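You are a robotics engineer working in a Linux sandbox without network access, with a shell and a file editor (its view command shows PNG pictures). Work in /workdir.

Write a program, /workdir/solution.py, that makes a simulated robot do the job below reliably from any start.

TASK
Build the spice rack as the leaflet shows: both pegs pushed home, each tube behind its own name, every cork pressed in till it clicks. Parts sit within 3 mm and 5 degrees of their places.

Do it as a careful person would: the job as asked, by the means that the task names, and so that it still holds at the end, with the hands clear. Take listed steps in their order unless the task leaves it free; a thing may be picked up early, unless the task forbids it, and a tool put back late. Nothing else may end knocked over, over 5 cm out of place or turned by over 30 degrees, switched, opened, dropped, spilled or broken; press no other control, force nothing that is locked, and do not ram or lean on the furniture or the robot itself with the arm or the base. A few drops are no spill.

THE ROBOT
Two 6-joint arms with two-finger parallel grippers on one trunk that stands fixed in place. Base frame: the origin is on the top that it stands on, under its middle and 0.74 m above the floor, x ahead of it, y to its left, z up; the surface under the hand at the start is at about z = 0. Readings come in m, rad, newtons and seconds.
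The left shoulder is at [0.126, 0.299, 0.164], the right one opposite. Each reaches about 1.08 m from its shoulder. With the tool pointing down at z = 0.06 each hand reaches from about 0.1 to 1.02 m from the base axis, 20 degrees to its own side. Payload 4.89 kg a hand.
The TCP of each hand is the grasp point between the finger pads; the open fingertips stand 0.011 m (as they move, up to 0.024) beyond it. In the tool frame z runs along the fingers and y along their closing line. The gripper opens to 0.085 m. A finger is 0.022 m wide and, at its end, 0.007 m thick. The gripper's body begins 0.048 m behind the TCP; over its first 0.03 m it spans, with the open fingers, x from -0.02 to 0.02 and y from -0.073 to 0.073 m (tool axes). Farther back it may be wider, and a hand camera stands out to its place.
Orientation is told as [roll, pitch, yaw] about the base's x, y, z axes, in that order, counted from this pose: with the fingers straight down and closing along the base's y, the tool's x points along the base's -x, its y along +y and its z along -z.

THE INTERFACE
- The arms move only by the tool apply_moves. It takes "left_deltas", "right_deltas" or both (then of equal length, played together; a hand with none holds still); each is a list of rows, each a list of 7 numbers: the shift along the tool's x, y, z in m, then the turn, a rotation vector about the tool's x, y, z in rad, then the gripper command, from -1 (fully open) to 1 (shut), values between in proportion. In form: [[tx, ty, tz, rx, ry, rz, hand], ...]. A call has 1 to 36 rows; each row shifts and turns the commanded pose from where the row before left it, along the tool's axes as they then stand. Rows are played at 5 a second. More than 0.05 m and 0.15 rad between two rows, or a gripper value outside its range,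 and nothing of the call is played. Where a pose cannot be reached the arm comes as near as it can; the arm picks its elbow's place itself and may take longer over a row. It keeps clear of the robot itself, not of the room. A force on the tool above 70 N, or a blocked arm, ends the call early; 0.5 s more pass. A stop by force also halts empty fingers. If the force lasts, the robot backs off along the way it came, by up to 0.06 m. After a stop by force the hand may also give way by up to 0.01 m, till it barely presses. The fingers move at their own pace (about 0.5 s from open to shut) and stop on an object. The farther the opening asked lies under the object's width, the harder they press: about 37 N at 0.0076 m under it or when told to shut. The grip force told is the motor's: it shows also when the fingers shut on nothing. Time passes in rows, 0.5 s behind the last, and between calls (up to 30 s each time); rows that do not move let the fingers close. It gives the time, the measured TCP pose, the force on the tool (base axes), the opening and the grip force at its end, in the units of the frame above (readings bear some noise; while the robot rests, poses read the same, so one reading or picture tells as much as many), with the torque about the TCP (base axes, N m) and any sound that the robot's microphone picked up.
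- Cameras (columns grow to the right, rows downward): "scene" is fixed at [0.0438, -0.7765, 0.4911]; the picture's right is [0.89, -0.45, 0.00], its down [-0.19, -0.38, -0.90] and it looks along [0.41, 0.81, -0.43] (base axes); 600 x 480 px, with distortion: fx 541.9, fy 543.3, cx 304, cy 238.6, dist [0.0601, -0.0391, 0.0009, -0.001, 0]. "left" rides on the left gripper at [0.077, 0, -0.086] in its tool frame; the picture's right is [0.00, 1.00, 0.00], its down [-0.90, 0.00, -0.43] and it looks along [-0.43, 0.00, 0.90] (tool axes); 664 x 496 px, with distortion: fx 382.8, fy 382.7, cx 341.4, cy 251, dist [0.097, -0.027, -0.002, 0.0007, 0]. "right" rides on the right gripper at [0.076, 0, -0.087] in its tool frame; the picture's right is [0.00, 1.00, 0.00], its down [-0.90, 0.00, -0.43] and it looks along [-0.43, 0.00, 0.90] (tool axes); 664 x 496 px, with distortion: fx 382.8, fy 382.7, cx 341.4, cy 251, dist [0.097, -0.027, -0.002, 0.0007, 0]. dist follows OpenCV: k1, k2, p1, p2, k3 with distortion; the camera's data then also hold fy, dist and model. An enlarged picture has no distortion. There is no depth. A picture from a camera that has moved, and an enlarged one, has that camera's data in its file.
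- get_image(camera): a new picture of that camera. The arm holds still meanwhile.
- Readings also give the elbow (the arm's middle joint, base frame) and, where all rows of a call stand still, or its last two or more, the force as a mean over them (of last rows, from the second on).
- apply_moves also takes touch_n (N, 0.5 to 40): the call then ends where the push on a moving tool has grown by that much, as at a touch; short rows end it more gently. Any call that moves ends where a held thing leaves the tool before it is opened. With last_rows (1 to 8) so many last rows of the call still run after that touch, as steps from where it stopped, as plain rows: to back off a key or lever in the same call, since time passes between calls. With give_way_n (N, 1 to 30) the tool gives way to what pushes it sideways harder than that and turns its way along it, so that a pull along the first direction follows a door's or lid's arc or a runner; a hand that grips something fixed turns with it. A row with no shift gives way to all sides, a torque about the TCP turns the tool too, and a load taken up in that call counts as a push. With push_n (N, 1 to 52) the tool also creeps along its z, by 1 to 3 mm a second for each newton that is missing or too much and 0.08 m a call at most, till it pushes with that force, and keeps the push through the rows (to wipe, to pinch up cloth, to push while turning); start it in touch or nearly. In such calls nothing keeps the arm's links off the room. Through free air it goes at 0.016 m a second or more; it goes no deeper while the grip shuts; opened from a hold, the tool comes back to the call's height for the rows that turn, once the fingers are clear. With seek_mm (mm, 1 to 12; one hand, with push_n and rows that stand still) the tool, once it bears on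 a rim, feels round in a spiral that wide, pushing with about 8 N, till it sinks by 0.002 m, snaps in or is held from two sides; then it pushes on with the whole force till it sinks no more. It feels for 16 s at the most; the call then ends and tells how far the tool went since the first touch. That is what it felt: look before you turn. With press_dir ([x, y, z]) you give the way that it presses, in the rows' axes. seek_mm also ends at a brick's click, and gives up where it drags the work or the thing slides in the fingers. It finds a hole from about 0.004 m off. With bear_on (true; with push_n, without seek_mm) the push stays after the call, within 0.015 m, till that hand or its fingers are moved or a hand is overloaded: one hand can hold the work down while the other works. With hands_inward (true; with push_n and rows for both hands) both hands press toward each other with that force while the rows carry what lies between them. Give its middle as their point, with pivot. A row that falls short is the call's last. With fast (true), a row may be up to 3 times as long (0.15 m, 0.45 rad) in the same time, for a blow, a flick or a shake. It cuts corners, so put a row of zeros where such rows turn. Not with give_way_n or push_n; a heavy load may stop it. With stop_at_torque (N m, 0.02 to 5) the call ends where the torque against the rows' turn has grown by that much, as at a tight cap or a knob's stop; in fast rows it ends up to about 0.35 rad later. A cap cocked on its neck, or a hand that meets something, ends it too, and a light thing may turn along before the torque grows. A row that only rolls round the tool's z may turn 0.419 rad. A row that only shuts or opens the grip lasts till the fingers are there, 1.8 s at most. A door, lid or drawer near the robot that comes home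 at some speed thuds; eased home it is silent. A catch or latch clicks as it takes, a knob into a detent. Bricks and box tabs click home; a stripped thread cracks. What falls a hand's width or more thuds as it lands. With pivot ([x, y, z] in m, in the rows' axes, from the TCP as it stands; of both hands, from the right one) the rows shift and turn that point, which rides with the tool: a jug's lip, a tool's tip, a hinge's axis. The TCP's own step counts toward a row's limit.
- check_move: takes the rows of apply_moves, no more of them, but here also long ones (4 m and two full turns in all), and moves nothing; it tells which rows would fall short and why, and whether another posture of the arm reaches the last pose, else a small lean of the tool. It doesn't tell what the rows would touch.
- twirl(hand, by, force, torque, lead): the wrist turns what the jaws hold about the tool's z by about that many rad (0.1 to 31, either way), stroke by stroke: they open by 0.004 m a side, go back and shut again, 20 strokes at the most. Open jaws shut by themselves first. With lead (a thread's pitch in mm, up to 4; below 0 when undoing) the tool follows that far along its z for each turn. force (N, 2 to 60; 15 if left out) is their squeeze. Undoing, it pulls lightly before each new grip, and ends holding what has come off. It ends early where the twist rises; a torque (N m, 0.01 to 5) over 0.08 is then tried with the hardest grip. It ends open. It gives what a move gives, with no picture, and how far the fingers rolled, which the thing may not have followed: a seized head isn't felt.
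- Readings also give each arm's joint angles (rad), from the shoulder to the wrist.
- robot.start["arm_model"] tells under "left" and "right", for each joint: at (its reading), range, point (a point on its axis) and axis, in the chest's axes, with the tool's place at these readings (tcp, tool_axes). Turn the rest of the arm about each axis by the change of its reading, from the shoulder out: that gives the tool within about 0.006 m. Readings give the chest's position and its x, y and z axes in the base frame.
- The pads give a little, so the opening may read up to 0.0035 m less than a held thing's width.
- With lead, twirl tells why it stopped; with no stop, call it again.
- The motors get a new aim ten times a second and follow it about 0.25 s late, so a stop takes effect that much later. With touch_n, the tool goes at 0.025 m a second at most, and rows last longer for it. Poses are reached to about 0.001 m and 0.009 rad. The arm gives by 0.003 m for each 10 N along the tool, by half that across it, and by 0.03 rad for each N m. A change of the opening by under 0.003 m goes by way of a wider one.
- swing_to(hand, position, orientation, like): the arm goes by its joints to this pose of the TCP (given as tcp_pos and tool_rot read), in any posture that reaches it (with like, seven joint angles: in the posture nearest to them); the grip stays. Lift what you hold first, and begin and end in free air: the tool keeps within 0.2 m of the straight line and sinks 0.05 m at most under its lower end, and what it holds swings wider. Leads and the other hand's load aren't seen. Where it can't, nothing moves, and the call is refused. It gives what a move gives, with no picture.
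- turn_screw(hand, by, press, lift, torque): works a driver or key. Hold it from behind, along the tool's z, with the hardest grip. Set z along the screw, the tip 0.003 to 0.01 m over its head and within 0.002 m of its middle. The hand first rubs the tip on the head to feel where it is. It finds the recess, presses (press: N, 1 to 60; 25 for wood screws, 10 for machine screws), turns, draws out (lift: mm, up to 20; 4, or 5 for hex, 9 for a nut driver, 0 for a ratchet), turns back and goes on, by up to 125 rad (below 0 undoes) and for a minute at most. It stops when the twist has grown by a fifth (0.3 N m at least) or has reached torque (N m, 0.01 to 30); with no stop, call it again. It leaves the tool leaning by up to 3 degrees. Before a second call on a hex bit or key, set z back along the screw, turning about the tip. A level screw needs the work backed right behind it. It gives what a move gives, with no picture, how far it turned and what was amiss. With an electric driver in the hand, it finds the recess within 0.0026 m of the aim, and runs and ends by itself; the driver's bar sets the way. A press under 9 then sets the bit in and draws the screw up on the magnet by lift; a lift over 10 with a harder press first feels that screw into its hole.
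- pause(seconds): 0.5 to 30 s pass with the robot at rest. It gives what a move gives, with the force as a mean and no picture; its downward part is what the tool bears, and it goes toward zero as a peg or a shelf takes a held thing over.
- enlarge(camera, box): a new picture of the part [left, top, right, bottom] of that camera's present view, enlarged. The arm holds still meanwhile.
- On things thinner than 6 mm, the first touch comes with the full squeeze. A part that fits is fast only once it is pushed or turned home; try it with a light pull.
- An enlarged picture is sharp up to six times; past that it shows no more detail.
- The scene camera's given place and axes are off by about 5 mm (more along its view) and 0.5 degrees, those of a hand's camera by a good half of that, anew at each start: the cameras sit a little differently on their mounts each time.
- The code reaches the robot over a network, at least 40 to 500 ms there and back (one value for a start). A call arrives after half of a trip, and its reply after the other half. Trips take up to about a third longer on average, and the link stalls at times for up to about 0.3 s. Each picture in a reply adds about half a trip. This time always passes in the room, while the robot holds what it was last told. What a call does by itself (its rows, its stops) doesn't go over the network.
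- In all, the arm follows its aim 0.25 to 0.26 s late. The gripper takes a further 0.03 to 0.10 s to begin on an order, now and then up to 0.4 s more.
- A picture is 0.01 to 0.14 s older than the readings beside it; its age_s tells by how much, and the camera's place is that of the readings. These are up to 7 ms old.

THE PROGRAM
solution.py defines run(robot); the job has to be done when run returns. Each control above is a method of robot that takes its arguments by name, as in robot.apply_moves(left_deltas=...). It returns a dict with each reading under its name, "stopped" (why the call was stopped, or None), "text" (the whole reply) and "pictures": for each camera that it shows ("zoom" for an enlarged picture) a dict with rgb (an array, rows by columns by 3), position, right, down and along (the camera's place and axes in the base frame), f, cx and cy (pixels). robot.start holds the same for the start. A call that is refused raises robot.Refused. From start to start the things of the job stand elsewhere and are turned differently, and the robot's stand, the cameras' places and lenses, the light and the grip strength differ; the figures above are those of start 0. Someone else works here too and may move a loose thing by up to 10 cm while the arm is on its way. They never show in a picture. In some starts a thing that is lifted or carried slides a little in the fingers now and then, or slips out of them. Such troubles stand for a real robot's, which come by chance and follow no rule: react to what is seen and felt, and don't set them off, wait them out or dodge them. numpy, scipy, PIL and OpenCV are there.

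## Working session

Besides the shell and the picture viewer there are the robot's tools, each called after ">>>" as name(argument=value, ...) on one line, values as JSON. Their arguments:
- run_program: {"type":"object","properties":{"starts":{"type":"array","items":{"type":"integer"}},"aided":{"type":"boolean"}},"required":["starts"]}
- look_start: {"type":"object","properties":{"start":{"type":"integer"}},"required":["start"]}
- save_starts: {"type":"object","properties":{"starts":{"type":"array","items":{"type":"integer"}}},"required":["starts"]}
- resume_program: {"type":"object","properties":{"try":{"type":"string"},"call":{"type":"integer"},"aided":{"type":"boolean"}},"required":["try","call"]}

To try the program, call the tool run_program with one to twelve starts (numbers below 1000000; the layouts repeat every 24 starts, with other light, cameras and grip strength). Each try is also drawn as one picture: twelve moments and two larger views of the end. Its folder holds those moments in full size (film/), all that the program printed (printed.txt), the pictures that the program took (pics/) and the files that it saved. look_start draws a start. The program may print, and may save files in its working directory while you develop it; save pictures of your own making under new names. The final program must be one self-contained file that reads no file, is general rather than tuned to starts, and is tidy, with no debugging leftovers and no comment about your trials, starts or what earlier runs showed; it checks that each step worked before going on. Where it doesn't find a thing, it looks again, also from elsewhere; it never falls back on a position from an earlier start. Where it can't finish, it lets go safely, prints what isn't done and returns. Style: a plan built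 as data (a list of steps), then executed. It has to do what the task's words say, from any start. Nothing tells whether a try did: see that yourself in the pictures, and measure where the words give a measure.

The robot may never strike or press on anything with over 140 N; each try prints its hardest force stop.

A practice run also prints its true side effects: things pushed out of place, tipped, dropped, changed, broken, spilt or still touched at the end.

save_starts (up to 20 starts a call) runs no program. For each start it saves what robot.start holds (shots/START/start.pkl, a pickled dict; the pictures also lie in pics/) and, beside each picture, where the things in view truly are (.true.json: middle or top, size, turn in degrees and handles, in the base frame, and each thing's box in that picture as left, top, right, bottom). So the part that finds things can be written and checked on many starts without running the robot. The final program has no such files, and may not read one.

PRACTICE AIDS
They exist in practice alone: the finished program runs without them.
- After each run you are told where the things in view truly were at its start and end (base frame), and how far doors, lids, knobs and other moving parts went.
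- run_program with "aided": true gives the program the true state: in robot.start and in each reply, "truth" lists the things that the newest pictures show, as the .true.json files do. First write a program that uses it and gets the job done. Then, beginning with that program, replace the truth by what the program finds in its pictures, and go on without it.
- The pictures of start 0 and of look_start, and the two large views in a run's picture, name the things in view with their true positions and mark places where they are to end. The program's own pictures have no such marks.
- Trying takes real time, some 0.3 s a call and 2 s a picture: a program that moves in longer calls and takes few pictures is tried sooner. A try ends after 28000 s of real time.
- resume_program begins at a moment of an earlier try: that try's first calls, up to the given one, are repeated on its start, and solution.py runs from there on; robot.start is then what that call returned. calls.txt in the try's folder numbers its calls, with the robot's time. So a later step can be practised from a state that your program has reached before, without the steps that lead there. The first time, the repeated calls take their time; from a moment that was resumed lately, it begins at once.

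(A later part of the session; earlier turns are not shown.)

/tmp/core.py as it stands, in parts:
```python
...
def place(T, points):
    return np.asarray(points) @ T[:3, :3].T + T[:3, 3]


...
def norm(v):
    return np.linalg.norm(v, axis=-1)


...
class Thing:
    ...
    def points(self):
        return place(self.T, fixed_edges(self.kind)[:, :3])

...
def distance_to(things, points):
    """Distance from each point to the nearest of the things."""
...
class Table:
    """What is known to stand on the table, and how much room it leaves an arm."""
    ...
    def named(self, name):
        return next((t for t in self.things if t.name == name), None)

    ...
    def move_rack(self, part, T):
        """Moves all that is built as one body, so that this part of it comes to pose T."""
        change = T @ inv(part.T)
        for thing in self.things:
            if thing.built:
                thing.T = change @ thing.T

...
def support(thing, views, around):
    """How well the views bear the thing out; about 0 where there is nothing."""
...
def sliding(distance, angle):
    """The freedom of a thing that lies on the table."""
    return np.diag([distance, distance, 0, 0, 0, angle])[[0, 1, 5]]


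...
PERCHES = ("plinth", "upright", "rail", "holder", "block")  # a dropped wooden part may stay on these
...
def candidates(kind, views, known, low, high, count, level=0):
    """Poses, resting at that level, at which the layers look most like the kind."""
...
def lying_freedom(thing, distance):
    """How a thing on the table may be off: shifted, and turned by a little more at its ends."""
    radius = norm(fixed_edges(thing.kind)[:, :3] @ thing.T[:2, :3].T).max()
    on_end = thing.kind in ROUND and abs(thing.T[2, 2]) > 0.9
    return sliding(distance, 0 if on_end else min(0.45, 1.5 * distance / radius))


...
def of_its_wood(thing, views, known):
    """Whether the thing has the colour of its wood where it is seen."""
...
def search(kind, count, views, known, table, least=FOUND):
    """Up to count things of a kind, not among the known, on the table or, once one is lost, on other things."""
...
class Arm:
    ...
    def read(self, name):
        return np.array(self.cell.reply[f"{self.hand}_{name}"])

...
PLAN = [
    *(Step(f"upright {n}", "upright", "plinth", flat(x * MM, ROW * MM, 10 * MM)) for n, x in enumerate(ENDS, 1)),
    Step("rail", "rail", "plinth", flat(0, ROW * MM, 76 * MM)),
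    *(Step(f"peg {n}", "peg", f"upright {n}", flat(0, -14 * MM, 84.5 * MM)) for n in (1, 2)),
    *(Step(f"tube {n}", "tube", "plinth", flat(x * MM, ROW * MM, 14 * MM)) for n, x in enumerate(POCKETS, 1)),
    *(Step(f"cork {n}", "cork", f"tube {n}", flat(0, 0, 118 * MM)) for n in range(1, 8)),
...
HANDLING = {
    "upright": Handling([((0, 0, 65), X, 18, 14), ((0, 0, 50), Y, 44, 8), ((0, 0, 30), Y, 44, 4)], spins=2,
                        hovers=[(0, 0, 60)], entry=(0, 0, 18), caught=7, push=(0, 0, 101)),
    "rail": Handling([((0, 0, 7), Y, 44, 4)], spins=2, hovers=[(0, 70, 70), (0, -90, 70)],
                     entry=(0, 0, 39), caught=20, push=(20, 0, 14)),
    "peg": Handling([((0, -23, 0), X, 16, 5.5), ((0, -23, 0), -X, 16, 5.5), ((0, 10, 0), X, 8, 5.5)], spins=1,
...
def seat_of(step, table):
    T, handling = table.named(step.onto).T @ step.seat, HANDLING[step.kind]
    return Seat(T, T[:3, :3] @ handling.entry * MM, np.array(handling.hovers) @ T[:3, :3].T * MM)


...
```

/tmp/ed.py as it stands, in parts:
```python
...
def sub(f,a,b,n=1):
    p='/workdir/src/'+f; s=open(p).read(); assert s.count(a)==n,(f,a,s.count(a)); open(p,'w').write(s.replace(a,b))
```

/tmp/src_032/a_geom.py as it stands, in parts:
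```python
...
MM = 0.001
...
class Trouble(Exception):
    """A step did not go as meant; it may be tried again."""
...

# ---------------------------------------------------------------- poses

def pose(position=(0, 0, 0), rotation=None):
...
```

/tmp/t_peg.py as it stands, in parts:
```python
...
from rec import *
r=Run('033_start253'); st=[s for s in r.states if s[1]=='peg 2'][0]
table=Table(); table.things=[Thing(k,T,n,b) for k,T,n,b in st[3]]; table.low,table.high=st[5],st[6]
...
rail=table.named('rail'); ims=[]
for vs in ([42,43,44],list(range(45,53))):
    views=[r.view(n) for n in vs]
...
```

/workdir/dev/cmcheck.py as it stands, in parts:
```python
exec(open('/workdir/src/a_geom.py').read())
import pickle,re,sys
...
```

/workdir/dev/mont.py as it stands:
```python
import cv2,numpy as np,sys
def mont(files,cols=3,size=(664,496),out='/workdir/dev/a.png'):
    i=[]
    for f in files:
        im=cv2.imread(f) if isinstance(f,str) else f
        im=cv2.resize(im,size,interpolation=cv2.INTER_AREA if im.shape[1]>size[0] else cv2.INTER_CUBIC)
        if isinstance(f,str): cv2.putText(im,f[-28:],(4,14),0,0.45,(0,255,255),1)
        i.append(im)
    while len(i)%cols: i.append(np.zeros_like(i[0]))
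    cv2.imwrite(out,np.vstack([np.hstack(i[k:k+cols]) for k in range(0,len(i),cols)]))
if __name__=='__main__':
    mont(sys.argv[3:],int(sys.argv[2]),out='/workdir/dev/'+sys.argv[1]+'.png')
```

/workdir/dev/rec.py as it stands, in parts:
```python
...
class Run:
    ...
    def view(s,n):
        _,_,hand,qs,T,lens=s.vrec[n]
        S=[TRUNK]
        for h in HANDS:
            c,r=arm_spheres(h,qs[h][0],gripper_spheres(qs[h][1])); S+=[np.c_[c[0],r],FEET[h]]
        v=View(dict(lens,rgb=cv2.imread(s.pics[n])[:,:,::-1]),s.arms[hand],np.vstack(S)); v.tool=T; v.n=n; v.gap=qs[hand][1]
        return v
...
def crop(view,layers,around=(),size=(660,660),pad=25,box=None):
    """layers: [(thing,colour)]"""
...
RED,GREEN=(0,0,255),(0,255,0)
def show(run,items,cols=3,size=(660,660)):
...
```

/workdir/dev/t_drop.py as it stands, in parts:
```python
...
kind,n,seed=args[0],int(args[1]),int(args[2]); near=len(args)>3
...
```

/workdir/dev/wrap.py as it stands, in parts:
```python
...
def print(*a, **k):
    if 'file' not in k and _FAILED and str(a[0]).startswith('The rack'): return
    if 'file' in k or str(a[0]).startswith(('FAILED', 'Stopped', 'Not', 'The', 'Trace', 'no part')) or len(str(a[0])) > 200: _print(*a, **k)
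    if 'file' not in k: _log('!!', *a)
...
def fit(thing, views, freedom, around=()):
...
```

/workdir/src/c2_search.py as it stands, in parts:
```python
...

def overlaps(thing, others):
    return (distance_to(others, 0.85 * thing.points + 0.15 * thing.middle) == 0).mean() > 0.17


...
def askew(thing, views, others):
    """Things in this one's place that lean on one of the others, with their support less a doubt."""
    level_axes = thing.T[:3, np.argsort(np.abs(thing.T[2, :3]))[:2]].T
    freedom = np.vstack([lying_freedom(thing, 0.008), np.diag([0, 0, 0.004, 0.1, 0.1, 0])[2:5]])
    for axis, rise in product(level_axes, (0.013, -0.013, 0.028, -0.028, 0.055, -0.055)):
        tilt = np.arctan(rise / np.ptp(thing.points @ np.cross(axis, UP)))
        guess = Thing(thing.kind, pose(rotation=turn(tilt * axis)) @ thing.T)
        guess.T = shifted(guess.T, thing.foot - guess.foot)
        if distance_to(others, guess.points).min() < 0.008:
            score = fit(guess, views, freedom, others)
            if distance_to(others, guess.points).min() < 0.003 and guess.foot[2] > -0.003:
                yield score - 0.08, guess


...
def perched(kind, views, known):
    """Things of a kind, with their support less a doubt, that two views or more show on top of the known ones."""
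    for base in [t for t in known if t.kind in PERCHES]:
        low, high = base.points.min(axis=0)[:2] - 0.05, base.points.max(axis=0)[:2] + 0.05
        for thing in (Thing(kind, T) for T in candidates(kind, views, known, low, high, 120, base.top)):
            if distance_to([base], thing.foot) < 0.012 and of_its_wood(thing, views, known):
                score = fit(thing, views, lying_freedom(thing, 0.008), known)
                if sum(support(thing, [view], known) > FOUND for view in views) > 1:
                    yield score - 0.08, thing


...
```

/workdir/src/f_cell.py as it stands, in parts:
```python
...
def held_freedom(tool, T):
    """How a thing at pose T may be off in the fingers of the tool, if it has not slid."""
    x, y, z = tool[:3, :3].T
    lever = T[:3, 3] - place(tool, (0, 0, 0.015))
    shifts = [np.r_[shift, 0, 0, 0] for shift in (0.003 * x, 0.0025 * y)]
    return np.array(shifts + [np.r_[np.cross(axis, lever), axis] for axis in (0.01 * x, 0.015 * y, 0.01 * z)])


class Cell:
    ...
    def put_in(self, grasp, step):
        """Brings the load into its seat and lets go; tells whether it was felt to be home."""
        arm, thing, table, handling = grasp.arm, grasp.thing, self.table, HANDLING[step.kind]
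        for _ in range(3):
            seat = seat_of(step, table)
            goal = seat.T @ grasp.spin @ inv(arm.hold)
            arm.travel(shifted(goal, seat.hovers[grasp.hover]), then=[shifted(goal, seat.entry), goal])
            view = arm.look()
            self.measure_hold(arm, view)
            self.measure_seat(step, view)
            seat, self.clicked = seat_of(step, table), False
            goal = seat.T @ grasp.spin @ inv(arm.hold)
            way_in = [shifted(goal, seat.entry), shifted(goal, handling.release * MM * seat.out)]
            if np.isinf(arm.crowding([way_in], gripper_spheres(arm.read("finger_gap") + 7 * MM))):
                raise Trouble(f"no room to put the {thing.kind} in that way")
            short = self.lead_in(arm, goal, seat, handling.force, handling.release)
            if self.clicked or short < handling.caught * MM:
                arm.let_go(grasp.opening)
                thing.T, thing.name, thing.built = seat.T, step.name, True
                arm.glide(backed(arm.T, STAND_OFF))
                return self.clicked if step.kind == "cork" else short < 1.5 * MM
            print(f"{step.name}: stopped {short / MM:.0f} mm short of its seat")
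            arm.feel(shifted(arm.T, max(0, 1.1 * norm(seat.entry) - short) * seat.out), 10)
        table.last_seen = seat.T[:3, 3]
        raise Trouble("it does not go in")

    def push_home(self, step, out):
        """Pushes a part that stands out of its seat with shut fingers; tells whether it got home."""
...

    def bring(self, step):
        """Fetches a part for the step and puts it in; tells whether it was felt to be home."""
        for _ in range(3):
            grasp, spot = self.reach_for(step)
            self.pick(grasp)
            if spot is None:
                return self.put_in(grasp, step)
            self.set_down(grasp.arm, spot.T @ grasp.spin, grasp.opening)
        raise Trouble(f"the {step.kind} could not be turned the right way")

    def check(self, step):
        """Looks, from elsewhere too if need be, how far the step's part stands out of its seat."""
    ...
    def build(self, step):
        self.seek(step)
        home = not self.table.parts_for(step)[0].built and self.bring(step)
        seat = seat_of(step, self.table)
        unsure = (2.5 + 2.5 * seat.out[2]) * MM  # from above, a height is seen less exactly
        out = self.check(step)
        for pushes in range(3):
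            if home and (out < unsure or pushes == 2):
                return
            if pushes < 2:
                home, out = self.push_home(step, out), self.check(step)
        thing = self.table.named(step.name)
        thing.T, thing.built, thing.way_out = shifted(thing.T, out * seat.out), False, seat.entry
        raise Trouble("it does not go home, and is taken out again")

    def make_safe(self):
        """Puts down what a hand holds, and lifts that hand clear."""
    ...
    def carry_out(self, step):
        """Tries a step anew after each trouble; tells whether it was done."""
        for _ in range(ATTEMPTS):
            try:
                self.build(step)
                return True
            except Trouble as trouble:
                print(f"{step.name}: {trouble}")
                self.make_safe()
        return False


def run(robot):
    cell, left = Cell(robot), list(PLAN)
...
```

View /workdir/runs/035_start281/film.png

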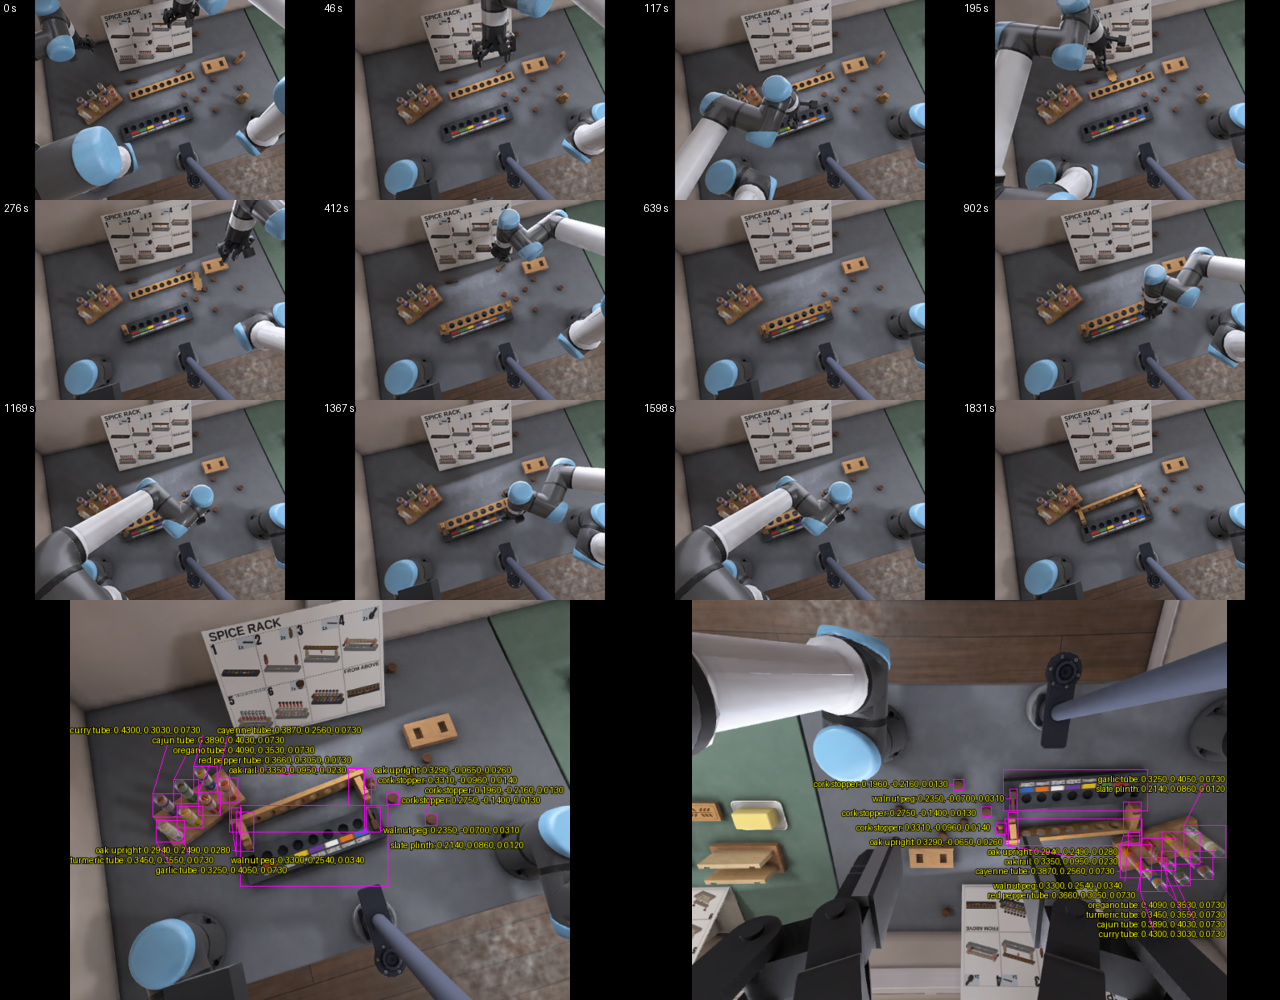

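```bash
cd /workdir; sed -n '/== peg 2/,$p' runs/035_start281/log.txt | grep -v 'take_stock\|yaw\|measure_hold\|stands_out' | sed -n '/pick peg/,$p' | grep -v '^   call' | cut -c1-120 | awk '!/rim F/ || (++n%5==1)' | head -64
```

```text
pick peg  at [463.3 157.2   8. ] right cost 0.6 lean 0 call 239
   fit measure_part peg v[42] s=0.75 d=[ 0.9  0.3 -0.   0.1 -0.  11.6]
!! INJECT peg 2 row 16/22 at [262. -20. 204.]
!! peg 2: the peg slipped out of the fingers
   fit follow_rack rail v[43, 44, 45] s=0.85 d=[-0.4  0.4 -0.1  0.3 -0.  -1.3]
stock {'plinth': 1, 'leaflet': 1, 'rail': 1, 'block': 1, 'holder': 1, 'tube': 7, 'upright': 2, 'cork': 7, 'peg': 1} [  2
   fit follow_rack rail v[43, 44, 45] s=0.85 d=[-0.   0.  -0.   0.  -0.  -0.1]
   out None
   fallen_in []
   fit follow_rack rail v8 s=0.84 d=[ 0.8  0.2  0.   0.  -0.  -0.6]
stock {'plinth': 1, 'leaflet': 1, 'rail': 1, 'block': 1, 'holder': 1, 'tube': 7, 'upright': 2, 'cork': 7, 'peg': 2} [  2
pick-drag peg [194.  193.2  32. ]
!! peg 2: no way to grip the peg, nor to draw it out
   fit follow_rack rail v[54, 55, 56] s=0.89 d=[-0.9  1.  -0.2 -0.5  0.   2.1]
stock {'plinth': 1, 'leaflet': 1, 'rail': 1, 'block': 1, 'holder': 1, 'tube': 7, 'upright': 2, 'cork': 7, 'peg': 1} [  2
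   fit follow_rack rail v[54, 55, 56] s=0.89 d=[-0.  0. -0.  0. -0. -0.]
   out None
   fallen_in []
   fit follow_rack rail v8 s=0.77 d=[-0.   0.   0.   0.   0.  -1.8]
stock {'plinth': 1, 'leaflet': 1, 'rail': 1, 'block': 1, 'holder': 1, 'tube': 7, 'upright': 2, 'cork': 7, 'peg': 1} [  2
   fit follow_rack rail v8 s=0.78 d=[ 0.   0.   0.   0.   0.  -0.1]
   out None
   fallen_in []
   fit follow_rack rail v[65, 66, 67] s=0.89 d=[ 0.1 -0.2  0.  -0.3 -0.   1.3]
stock {'plinth': 1, 'leaflet': 1, 'rail': 1, 'block': 1, 'holder': 1, 'tube': 6, 'upright': 2, 'cork': 7, 'peg': 1} [  2
   fit follow_rack rail v[65, 66, 67] s=0.89 d=[-0.   0.  -0.  -0.  -0.   0.1]
   out None
   fallen_in []
   fit follow_rack rail v8 s=0.80 d=[-0.  -0.1 -0.   0.   0.  -0.6]
stock {'plinth': 1, 'leaflet': 1, 'rail': 1, 'block': 1, 'holder': 1, 'tube': 7, 'upright': 2, 'cork': 7, 'peg': 2} [  2
pick peg  at [263.9   5.   28.1] right cost 3.8 lean 15 call 363
   fit measure_part peg v[76] s=0.58 d=[ -1.5  -0.9  -0.9  21.4  -5.3 -31.7]
   HOLD peg v77 [-3.9  0.9 -2.6 -2.  14.3 -0.6]
   fit follow_rack rail v[77] s=0.76 d=[ 1.4  1.6 -0.4  0.8  0.   2.8]
   fit measure_seat upright v[77] s=0.73 d=[ 0.5  0.4 -0.1 -0.   0.   0. ]
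   rim F=[-0.3  1.1 -1.2]
   short 25.2
!! peg 2: stopped 25 mm short of its seat
   HOLD peg v78 [-0.1  0.2 -0.2 -2.6 11.5  1.6]
   fit follow_rack rail v[78] s=0.74 d=[  2.6  -1.1  -0.7  -5.   -0.  -17.4]
   fit measure_seat upright v[78] s=0.52 d=[  0.8   1.   -0.2   1.9 -27.4  -0.3]
   rim F=[-0.9 -0.2 -0.2]
   short 32.6
!! peg 2: stopped 33 mm short of its seat
   HOLD peg v79 [ 0.   0.1  2.5 -2.8 16.6 -1.8]
   fit follow_rack rail v[79] s=0.74 d=[-0.3 -0.2  0.1  0.3  0.   0.8]
   fit measure_seat upright v[79] s=0.70 d=[ -1.4   0.5   0.5 -10.9 -22.8   3.6]
   rim F=[0.4 0.3 0.1]
   short 30.6
!! peg 2: stopped 31 mm short of its seat
!! peg 2: it does not go in
   HOLD peg v80 [-0.7 -1.1 -0.3 -3.8 14.6 -5.5]
   short 0.3
   fit follow_rack rail v[81, 82, 83] s=0.88 d=[-1.4 -2.2 -0.3  1.2 -0.  -4.7]
stock {'plinth': 1, 'leaflet': 1, 'rail': 1, 'block': 1, 'holder': 1, 'tube': 7, 'upright': 2, 'cork': 7, 'peg': 2} [  2
pick peg  at [380.1 -14.3   8. ] left cost 1.1 lean 0 call 503
   fit measure_part peg v[84] s=0.81 d=[ 1.4 -1.  -0.   0.1  0.  15.4]
   HOLD peg v85 [-1.5 -0.7  0.2  2.5 -9.5  0.8]
   fit follow_rack rail v[85] s=0.75 d=[-3.3 -1.2  0.1  0.1 -0.   1.7]
   fit measure_seat upright v[85] s=0.45 d=[ -0.9  -0.3   0.1 -16.9 -16.    0.6]
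   rim F=[-0.6 -0.6  0.9]
   short 37.1
!! peg 2: stopped 37 mm short of its seat
   HOLD peg v86 [-0.5 -0.1  0.2  3.  -8.3  0.6]
```

```bash
cd /workdir; python3 - <<'EOF'
import sys; sys.path.insert(0,'/workdir/dev')
from rec import *
r=Run('035_start281')
show(r,[(n,'measure_seat') for n in (77,78,79,85,86,87)],cols=6,size=(300,300))
a=cv2.imread('dev/a.png')
show(r,[(n,'measure_hold') for n in (77,78,79,85,86,87)],cols=6,size=(300,300))
cv2.imwrite('dev/a.png',np.vstack([a,cv2.imread('dev/a.png')]))
for f in r.fits:
    if f[1]=='measure_seat' and f[2]=='upright': print(f[5],round(f[9],2),f[4][:3,3]*1e3,place(f[4],(0,0,.0845))*1e3)
EOF
```

```text
[39] 0.7 [214.09 244.09  10.  ] [213.69 243.97  94.5 ]
[77] 0.73 [236.73 -71.16  10.  ] [236.73 -71.16  94.5 ]
[78] 0.52 [241.66 -70.67  10.  ] [243.98 -70.66  94.47]
[79] 0.7 [238.64 -71.86  10.  ] [242.8  -70.73  94.39]
[85] 0.45 [236.6  -71.14  10.  ] [241.99 -68.47  94.29]
[86] 0.44 [236.41 -70.74  10.  ] [243.11 -68.6   94.21]
[87] 0.39 [238.09 -71.59  10.  ] [244.85 -68.43  94.17]
[93] 0.27 [242.24 -70.1   10.  ] [249.73 -69.21  94.16]
[94] 0.12 [243.19 -71.76  10.  ] [248.33 -69.9   94.32]
[95] 0.22 [242.9  -70.33  10.  ] [248.29 -68.74  94.31]
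[101] 0.33 [242.67 -70.32  10.  ] [247.5  -66.17  94.26]
[102] 0.06 [245.39 -69.61  10.  ] [251.08 -66.61  94.25]
[103] 0.16 [245.84 -71.69  10.  ] [252.55 -67.21  94.11]
[109] 0.05 [248.87 -70.82  10.  ] [254.92 -68.12  94.24]
[110] 0.22 [253.08 -70.69  10.  ] [263.31 -69.26  93.87]
```

View /workdir/dev/a.png

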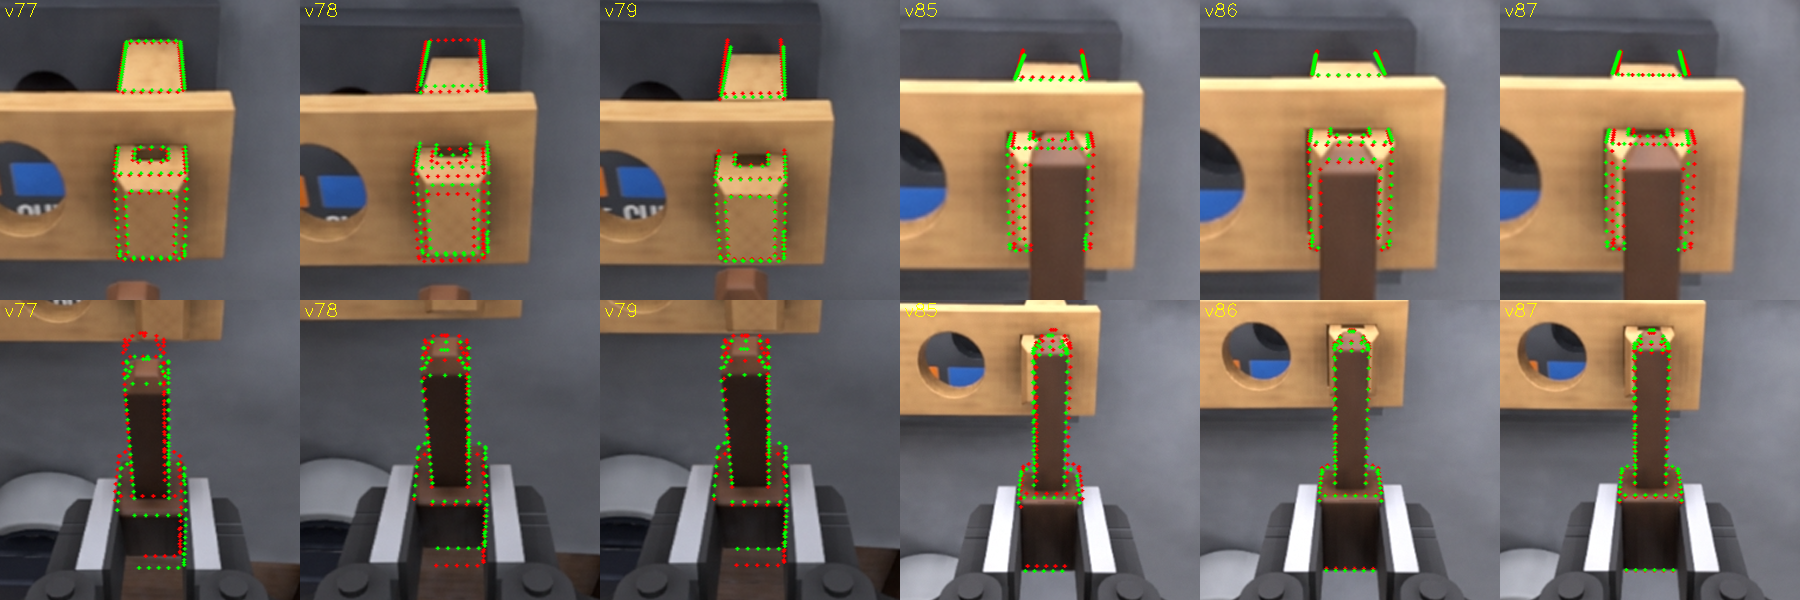

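```bash
cd /workdir; grep -h -A3 'pushed' runs/03[2-5]*/log.txt >/dev/null; python3 - <<'EOF'
import glob,collections,numpy as np
D=collections.defaultdict(list)
for f in glob.glob('/workdir/runs/03[2-5]*/log.txt'):
    k=None;p=0
    for l in open(f):
        if l.startswith('=='): k=l.split()[1]; p=0
        elif l.startswith('   pushed True'): p+=1
        elif l.startswith('   out') and p and 'None' not in l: D[k,min(p,2)].append(float(l.split()[1]))
for k,v in sorted(D.items()): print(k,len(v),np.sort(v)[-6:])
EOF
grep -n 'pick\|stock {' runs/035_start278/log.txt | grep -v "stock" | tail -12 | cut -c1-100
sed -e "s/033_start253/035_start278/; s/\[42,43,44\],list(range(45,53))/[33,34,35],/" -e "s/s\[1\]=='peg 2'/s[1]=='peg 1'/" /tmp/t_peg.py > /tmp/t_peg2.py; grep -n 'INJECT peg 1' -A12 runs/035_start278/log.txt | grep follow_rack | head -1 | cut -c1-80
```

```text
('peg', 1) 79 [ 1.   1.1  1.1  1.8  2.2 19.7]
('peg', 2) 1 [9.9]
('rail', 1) 3 [-0.6  0.4  0.7]
('tube', 1) 5 [1.2 2.4 2.5 4.  4.6]
('upright', 1) 2 [0.3 0.8]
186:pick peg  at [469.1 230.4   8. ] right cost 1.3 lean 0 call 220
188:   call 223 t=417 right pick F=[-0.1  0.1  0.5] gap=0.0319
189:   call 225 t=420 right pick F=[ 0.5 -0.6 -0.9] gap=0.0156
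262:pick peg  at [ 472.  -200.2   24.9] right cost 4.0 lean 15 call 304
304:pick-drag peg [ 473.  -187.4    8. ]
357:pick peg  at [ 469.5 -183.9   32.4] right cost 2.1 lean 0 call 397
374:pick-drag peg [ 469.1 -165.8   20.6]
432:pick-drag peg [ 473.9 -211.8    7.2]
484:pick peg  at [ 471.  -222.9   25.5] right cost 3.9 lean 15 call 515
522:pick-drag peg [278.3 217.3  32. ]
611:pick-drag peg [ 471.9 -185.     8. ]
721:pick-drag peg [ 473.1 -216.5    8. ]
```

```bash
cd /workdir; sed -n '189,206p' runs/035_start278/log.txt | grep -v 'take_stock' | cut -c1-110; cat > /tmp/t_peg2.py <<'EOF'
import sys,re; sys.path.insert(0,'/workdir/dev')
from rec import *
r=Run('035_start278'); st=[s for s in r.states if s[1]=='peg 1'][0]
table=Table(); table.things=[Thing(k,T,n,b) for k,T,n,b in st[3] if k!='peg']; table.low,table.high=st[5],st[6]
L=open(r.dir+'/log.txt').read().split('INJECT peg 1')[1]
vs=eval(re.search(r'follow_rack rail v(\[.*?\])',L)[1]); print(vs)
rail=table.named('rail'); ims=[]
views=[r.view(n) for n in vs]
before=rail.T; fit(rail,views,sliding(.006,.025),table.things); now,rail.T=rail.T,before; table.move_rack(rail,now)
low, high = rail.points.min(axis=0)[:2] - 0.05, rail.points.max(axis=0)[:2] + 0.05
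rated=[]
for T in candidates('peg',views,table.things,low,high,120,rail.top):
    t=Thing('peg',T)
    if distance_to([rail],t.foot)<0.012 and of_its_wood(t,views,table.things):
        s=fit(t,views,lying_freedom(t,.008),table.things)
        rated.append((s,t,[round(support(t,[v],table.things),2) for v in views]))
rated.sort(key=lambda x:-x[0])
for s,t,ss in rated[:4]: print(round(s,2),t.middle*1e3,ss)
t=min(rated,key=lambda x:norm(x[1].middle-[.324,.239,.096]))[1]; print(t.middle)
ims+=[crop(v,[(t,GREEN)],table.things,(400,400),pad=50) for v in views]
mont(ims,3,(400,400))
EOF
python3 /tmp/t_peg2.py
```

```text
   call 225 t=420 right pick F=[ 0.5 -0.6 -0.9] gap=0.0156
   fit measure_hold peg v[37] s=0.74 d=[-1.5 -0.7 -0.  -0.2  1.   0.4]
   fit measure_hold peg v[37] s=0.72 d=[-0.2 -0.7 -1.   0.1 -1.4  3.6]
   fit measure_hold peg v[37] s=0.75 d=[ -0.6  -0.7  -0.3   0.  -20.4   0. ]
   fit measure_hold peg v[37] s=0.75 d=[-2.1 -0.6 -7.1  0.1 -2.  -2.6]
   fit measure_hold peg v[37] s=0.75 d=[ -0.6  -0.7  -8.2   0.  -21.9  -0. ]
   HOLD peg v37 [-1.5 -0.7 -0.  -0.2  1.   0.4]
   fit follow_rack rail v[37] s=0.75 d=[-0.7 -1.7 -0.   0.   0.  -2. ]
   fit measure_seat upright v[37] s=0.66 d=[-0.1  0.   0.   0.3  3.8  0. ]
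   call 231 t=436 right lead_in F=[ 0.2  0.  -0.2] gap=0.0156
   call 236 t=443 right lead_in F=[-0.5  0.4  0.1] gap=0.0156
   short 15.5
   fit follow_rack rail v[38] s=0.73 d=[ 0.2  0.2 -0.   0.   0.   3.4]
   fit stands_out peg v[38] s=0.28 d=[-4.6  0.7 -0.1 -3.9  4.5 -0. ]
   fit stands_out peg v[38] s=0.47 d=[-3.2  0.7 -0.1 -2.1  9.  -0. ]
   fit stands_out peg v[38] s=0.65 d=[-1.5  0.6 -0.   1.3 14.5 -0.1]
   fit stands_out peg v[38] s=0.65 d=[ 5.4  0.7  0.1  1.6 14.4 -0.1]
   out 15.5
[33, 34, 35]
0.49 [325.84 236.28  98.  ] [0.5, 0.47, 0.46]
0.22 [319.37 238.69  98.  ] [0.33, 0.21, 0.1]
0.2 [333.17 229.48  98.  ] [0.19, 0.17, 0.21]
0.17 [326.84 248.32  98.  ] [0.14, 0.17, 0.19]
[0.33 0.24 0.1 ]
```

View /workdir/dev/a.png

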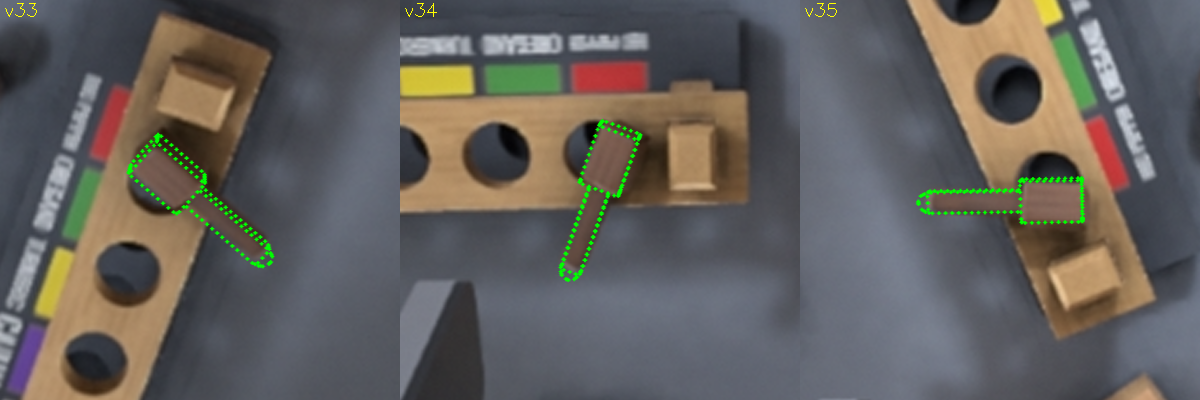

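```bash
cd /workdir; cat dev/t_drop.py | cut -c1-220; cat > /tmp/t_perch.py <<'EOF'
import sys,re,glob; sys.path.insert(0,'/workdir/dev')
from rec import *
part=int(sys.argv[1])
for i,f in enumerate(sorted(glob.glob('runs/03[35]*/log.txt'))):
    if i%2!=part: continue
    txt=open(f).read(); name=f.split('/')[1]; r=Run(name)
    for m in re.finditer(r'!! (peg \d): the peg slipped',txt):
        vs=eval(re.search(r'follow_rack rail v(\[.*?\]|\d)',txt[m.end():])[1])
        if not isinstance(vs,list): continue
        st=[s for s in r.states if s[1]==m[1]][0]
        table=Table(); table.things=[Thing(k,T,n,b) for k,T,n,b in st[3] if k!='peg' or b]
        rail=table.named('rail'); views=[r.view(n) for n in vs]; known=table.things
        before=rail.T; fit(rail,views,sliding(.006,.025),known); now,rail.T=rail.T,before; table.move_rack(rail,now)
        out=[]
        for base in [t for t in known if t.kind in PERCHES]:
            low, high = base.points.min(axis=0)[:2] - 0.05, base.points.max(axis=0)[:2] + 0.05
            for t in (Thing('peg',T) for T in candidates('peg',views,known,low,high,120,base.top)):
                if distance_to([base],t.foot)<0.012 and of_its_wood(t,views,known):
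                    T0=t.T; s=fit(t,views,lying_freedom(t,.008),known); ss=sorted(support(t,[v],known) for v in views)
                    if s>0.3:
                        t.T=T0; s2=fit(t,views,np.vstack([lying_freedom(t,.008),np.diag([0,0,.002,.1,.1,0])[2:5]]),known); ss2=sorted(support(t,[v],known) for v in views)
                        out.append((round(min(s,ss[-2]),2),round(min(s2,ss2[-2]),2),base.kind[:3],(t.middle*1e3).round().astype(int).tolist()))
        print(name[-3:],m[1],*sorted(out,reverse=True)[:2],flush=True)
EOF
(timeout 560 python3 /tmp/t_perch.py 0 > /tmp/p0.txt 2>&1 & timeout 560 python3 /tmp/t_perch.py 1 > /tmp/p1.txt 2>&1; wait); cat /tmp/p0.txt /tmp/p1.txt | grep '(' | cut -c1-120; cat /tmp/p0.txt /tmp/p1.txt | wc -l
```

```text
"""planner on randomly dropped parts: t_drop.py KIND N SEED [near]"""
import sys; args=sys.argv[1:]; sys.argv=sys.argv[:1]
exec(open('/workdir/dev/t_plan.py').read().split('def sim')[0])
import glob,re
kind,n,seed=args[0],int(args[1]),int(args[2]); near=len(args)>3
rng=np.random.default_rng(seed); S=[int(re.findall(r'\d+',f)[0]) for f in sorted(glob.glob('/tmp/found*.pkl'))]
res=Counter()
for k in range(n):
    s=S[rng.integers(len(S))]
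    F=pickle.load(open(f'/tmp/found{s}.pkl','rb')); c=C(); tb=c.table; tb.things=[Thing(*t) for t in F['things']]; tb.low,tb.high=F['low'],F['high']
    tb.things[0].name='plinth'; steps=[st for st in PLAN if st.kind==kind]; stop=steps[rng.integers(len(steps))]
    for st in PLAN:
        L=[t for t in tb.all(st.kind) if not t.built]
        if st is stop: break
        L[0].T=seat_of(st,tb).T; L[0].built=True; L[0].name=st.name
    th=L[0]; seat=seat_of(st,tb); p0=th.middle; ri=rng.integers(len(RESTS[kind]))
    while True:
        u=rng.uniform(); p=(p0*u+seat.T[:3,3]*(1-u))[:2]+rng.normal(0,.07,2)
        th.T=flat(*p,0,rng.uniform(0,6.28))@RESTS[kind][ri][0]
        d=distance_to([t for t in tb.things if t is not th],th.points).min()
        if d>0 and (d<.012 or not near) and (p>tb.low+.02).all() and (p<tb.high-.03).all() and sphere_gaps(th.points,0,np.vstack([TRUNK,*FEET.values()])).min()>0: break
    t0=time.time(); out=''; T0=th.T; r='loop'
    for hop in range(3):
        g,rp=best_way(c.arms,tb,[th],seat)
        if g is None:
            try: a,T,w=best_drag(c.arms,tb,th); out+=' drag'; th.T=shifted(th.T,w); continue
            except Trouble: r='none'; break
        out+=f' {g.arm.hand[0]}{g.cost:.1f}/{np.degrees(np.arccos(np.clip(-g.hold[2,2],-1,1))):.0f}w{g.width*1e3:.0f}'
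        if rp is None: r='drag' if 'drag' in out else 'ok'; break
        th.T=rp.T@g.spin
    res[r]+=1
    if r!='ok' or '-v' in args or time.time()-t0>40: print(s,st.name,ri,(T0[:2,3]*1e3).round(),f'd{d*1e3:.0f}','%.0fs'%(time.time()-t0),out,r,flush=True)
print(res)
256 peg 2 (0.47, 0.47, 'hol', [457, 396, 35]) (0.46, 0.39, 'hol', [471, 412, 36])
258 peg 2 (0.0, 0.0, 'rai', [193, 13, 121]) (0.0, 0.0, 'rai', [190, -3, 98])
260 peg 2 (0.33, 0.39, 'hol', [400, 305, 40]) (0.3, 0.37, 'hol', [360, 287, 58])
274 peg 1 (0.53, 0.49, 'pli', [281, 190, 56]) (0.52, 0.51, 'hol', [401, 256, 61])
274 peg 2 (0.43, 0.43, 'pli', [345, -137, 27]) (0.36, 0.29, 'pli', [337, -135, 31])
276 peg 2 (0.31, 0.22, 'pli', [282, 124, 33]) (0.29, 0.4, 'pli', [329, 124, 55])
278 peg 1 (0.61, 0.61, 'hol', [360, 500, 61]) (0.47, 0.6, 'rai', [325, 237, 95])
280 peg 1 (0.38, 0.36, 'hol', [474, 439, 33]) (0.19, 0.34, 'hol', [428, 372, 59])
280 peg 2 (0.52, 0.53, 'hol', [382, 382, 41]) (0.44, 0.48, 'hol', [380, 374, 60])
282 peg 1 (0.0, 0.0, 'rai', [158, -93, 98]) (0.0, 0.0, 'hol', [341, 329, 36])
282 peg 2 (0.67, 0.62, 'hol', [356, 457, 33]) (0.48, 0.39, 'hol', [383, 405, 36])
253 peg 2 (0.48, 0.49, 'rai', [96, 101, 100]) (0.3, 0.28, 'rai', [96, 103, 100])
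257 peg 2 (0.55, 0.56, 'pli', [273, -43, 28]) (0.47, 0.46, 'pli', [263, -41, 33])
261 peg 1 (0.28, 0.28, 'hol', [495, 330, 34]) (0.21, 0.2, 'hol', [493, 339, 35])
275 peg 1 (0.34, 0.38, 'hol', [403, 243, 61]) (0.33, 0.28, 'hol', [422, 243, 60])
275 peg 2 (0.25, 0.33, 'hol', [419, 257, 37])
Traceback (most recent call last):
24
```

```bash
cd /workdir; python3 - <<'EOF'
import sys; sys.path.insert(0,'/tmp')
from ed import sub
sub('a_geom.py','''# ---------------------------------------------------------------- poses
''','''class Stuck(Trouble):
    """A part does not go into its seat."""


# ---------------------------------------------------------------- poses
''')
sub('c2_search.py','''def overlaps(thing, others):''','''def tilting_freedom(thing):
    """How a thing that lies or leans on another may be off."""
    return np.vstack([lying_freedom(thing, 0.008), np.diag([0, 0, 0.004, 0.1, 0.1, 0])[2:5]])


def overlaps(thing, others):''')
sub('c2_search.py','''    freedom = np.vstack([lying_freedom(thing, 0.008), np.diag([0, 0, 0.004, 0.1, 0.1, 0])[2:5]])
    for axis''','''    for axis''')
sub('c2_search.py','''            score = fit(guess, views, freedom, others)
            if distance_to''','''            score = fit(guess, views, tilting_freedom(thing), others)
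            if distance_to''')
sub('c2_search.py','''                score = fit(thing, views, lying_freedom(thing, 0.008), known)
                if sum''','''                score = fit(thing, views, tilting_freedom(thing), known)
                if sum''')
sub('f_cell.py','''raise Trouble("it does not go in")''','''raise Stuck("it does not go in")''')
sub('f_cell.py','''    def bring(self, step):''','''    def press_down(self, name):
        """Pushes a built part home again, since one that stuck in it may have lifted it."""
        for step in (step for step in PLAN if step.name == name):
            self.table.named(name).T = seat_of(step, self.table).T
            with suppress(Trouble):
                self.push_home(step, HANDLING[step.kind].caught * MM)

    def bring(self, step):''')
sub('f_cell.py','''        unsure = (2.5 + 2.5 * seat.out[2]) * MM  # from above, a height is seen less exactly
        out = self.check(step)
        for pushes in range(3):
            if home and (out < unsure or pushes == 2):
                return
''','''        unsure = (2.5 + 2.5 * seat.out[2]) * MM  # from above, a height is seen less exactly
        out = self.check(step)
        for pushes in range(3):
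            if home and out < unsure * (1, 1, 2)[pushes]:
                return
''')
sub('f_cell.py','''                self.make_safe()
        return False
''','''                self.make_safe()
                if isinstance(trouble, Stuck):
                    self.press_down(step.onto)
        return False
''')
EOF
sed -n '20,42p' src/a_geom.py; dev/build.sh early
```

```text
from scipy.spatial.transform import Rotation

MM = 0.001
HANDS = ("right", "left")


class Trouble(Exception):
    """A step did not go as meant; it may be tried again."""


class NoWay(Trouble):
    """An arm has no way to a pose, and has not moved."""


class Stuck(Trouble):
    """A part does not go into its seat."""


# ---------------------------------------------------------------- poses

def pose(position=(0, 0, 0), rotation=None):
    T = np.eye(4)
    T[:3, 3] = position
long lines []
1827 /tmp/core.py
```

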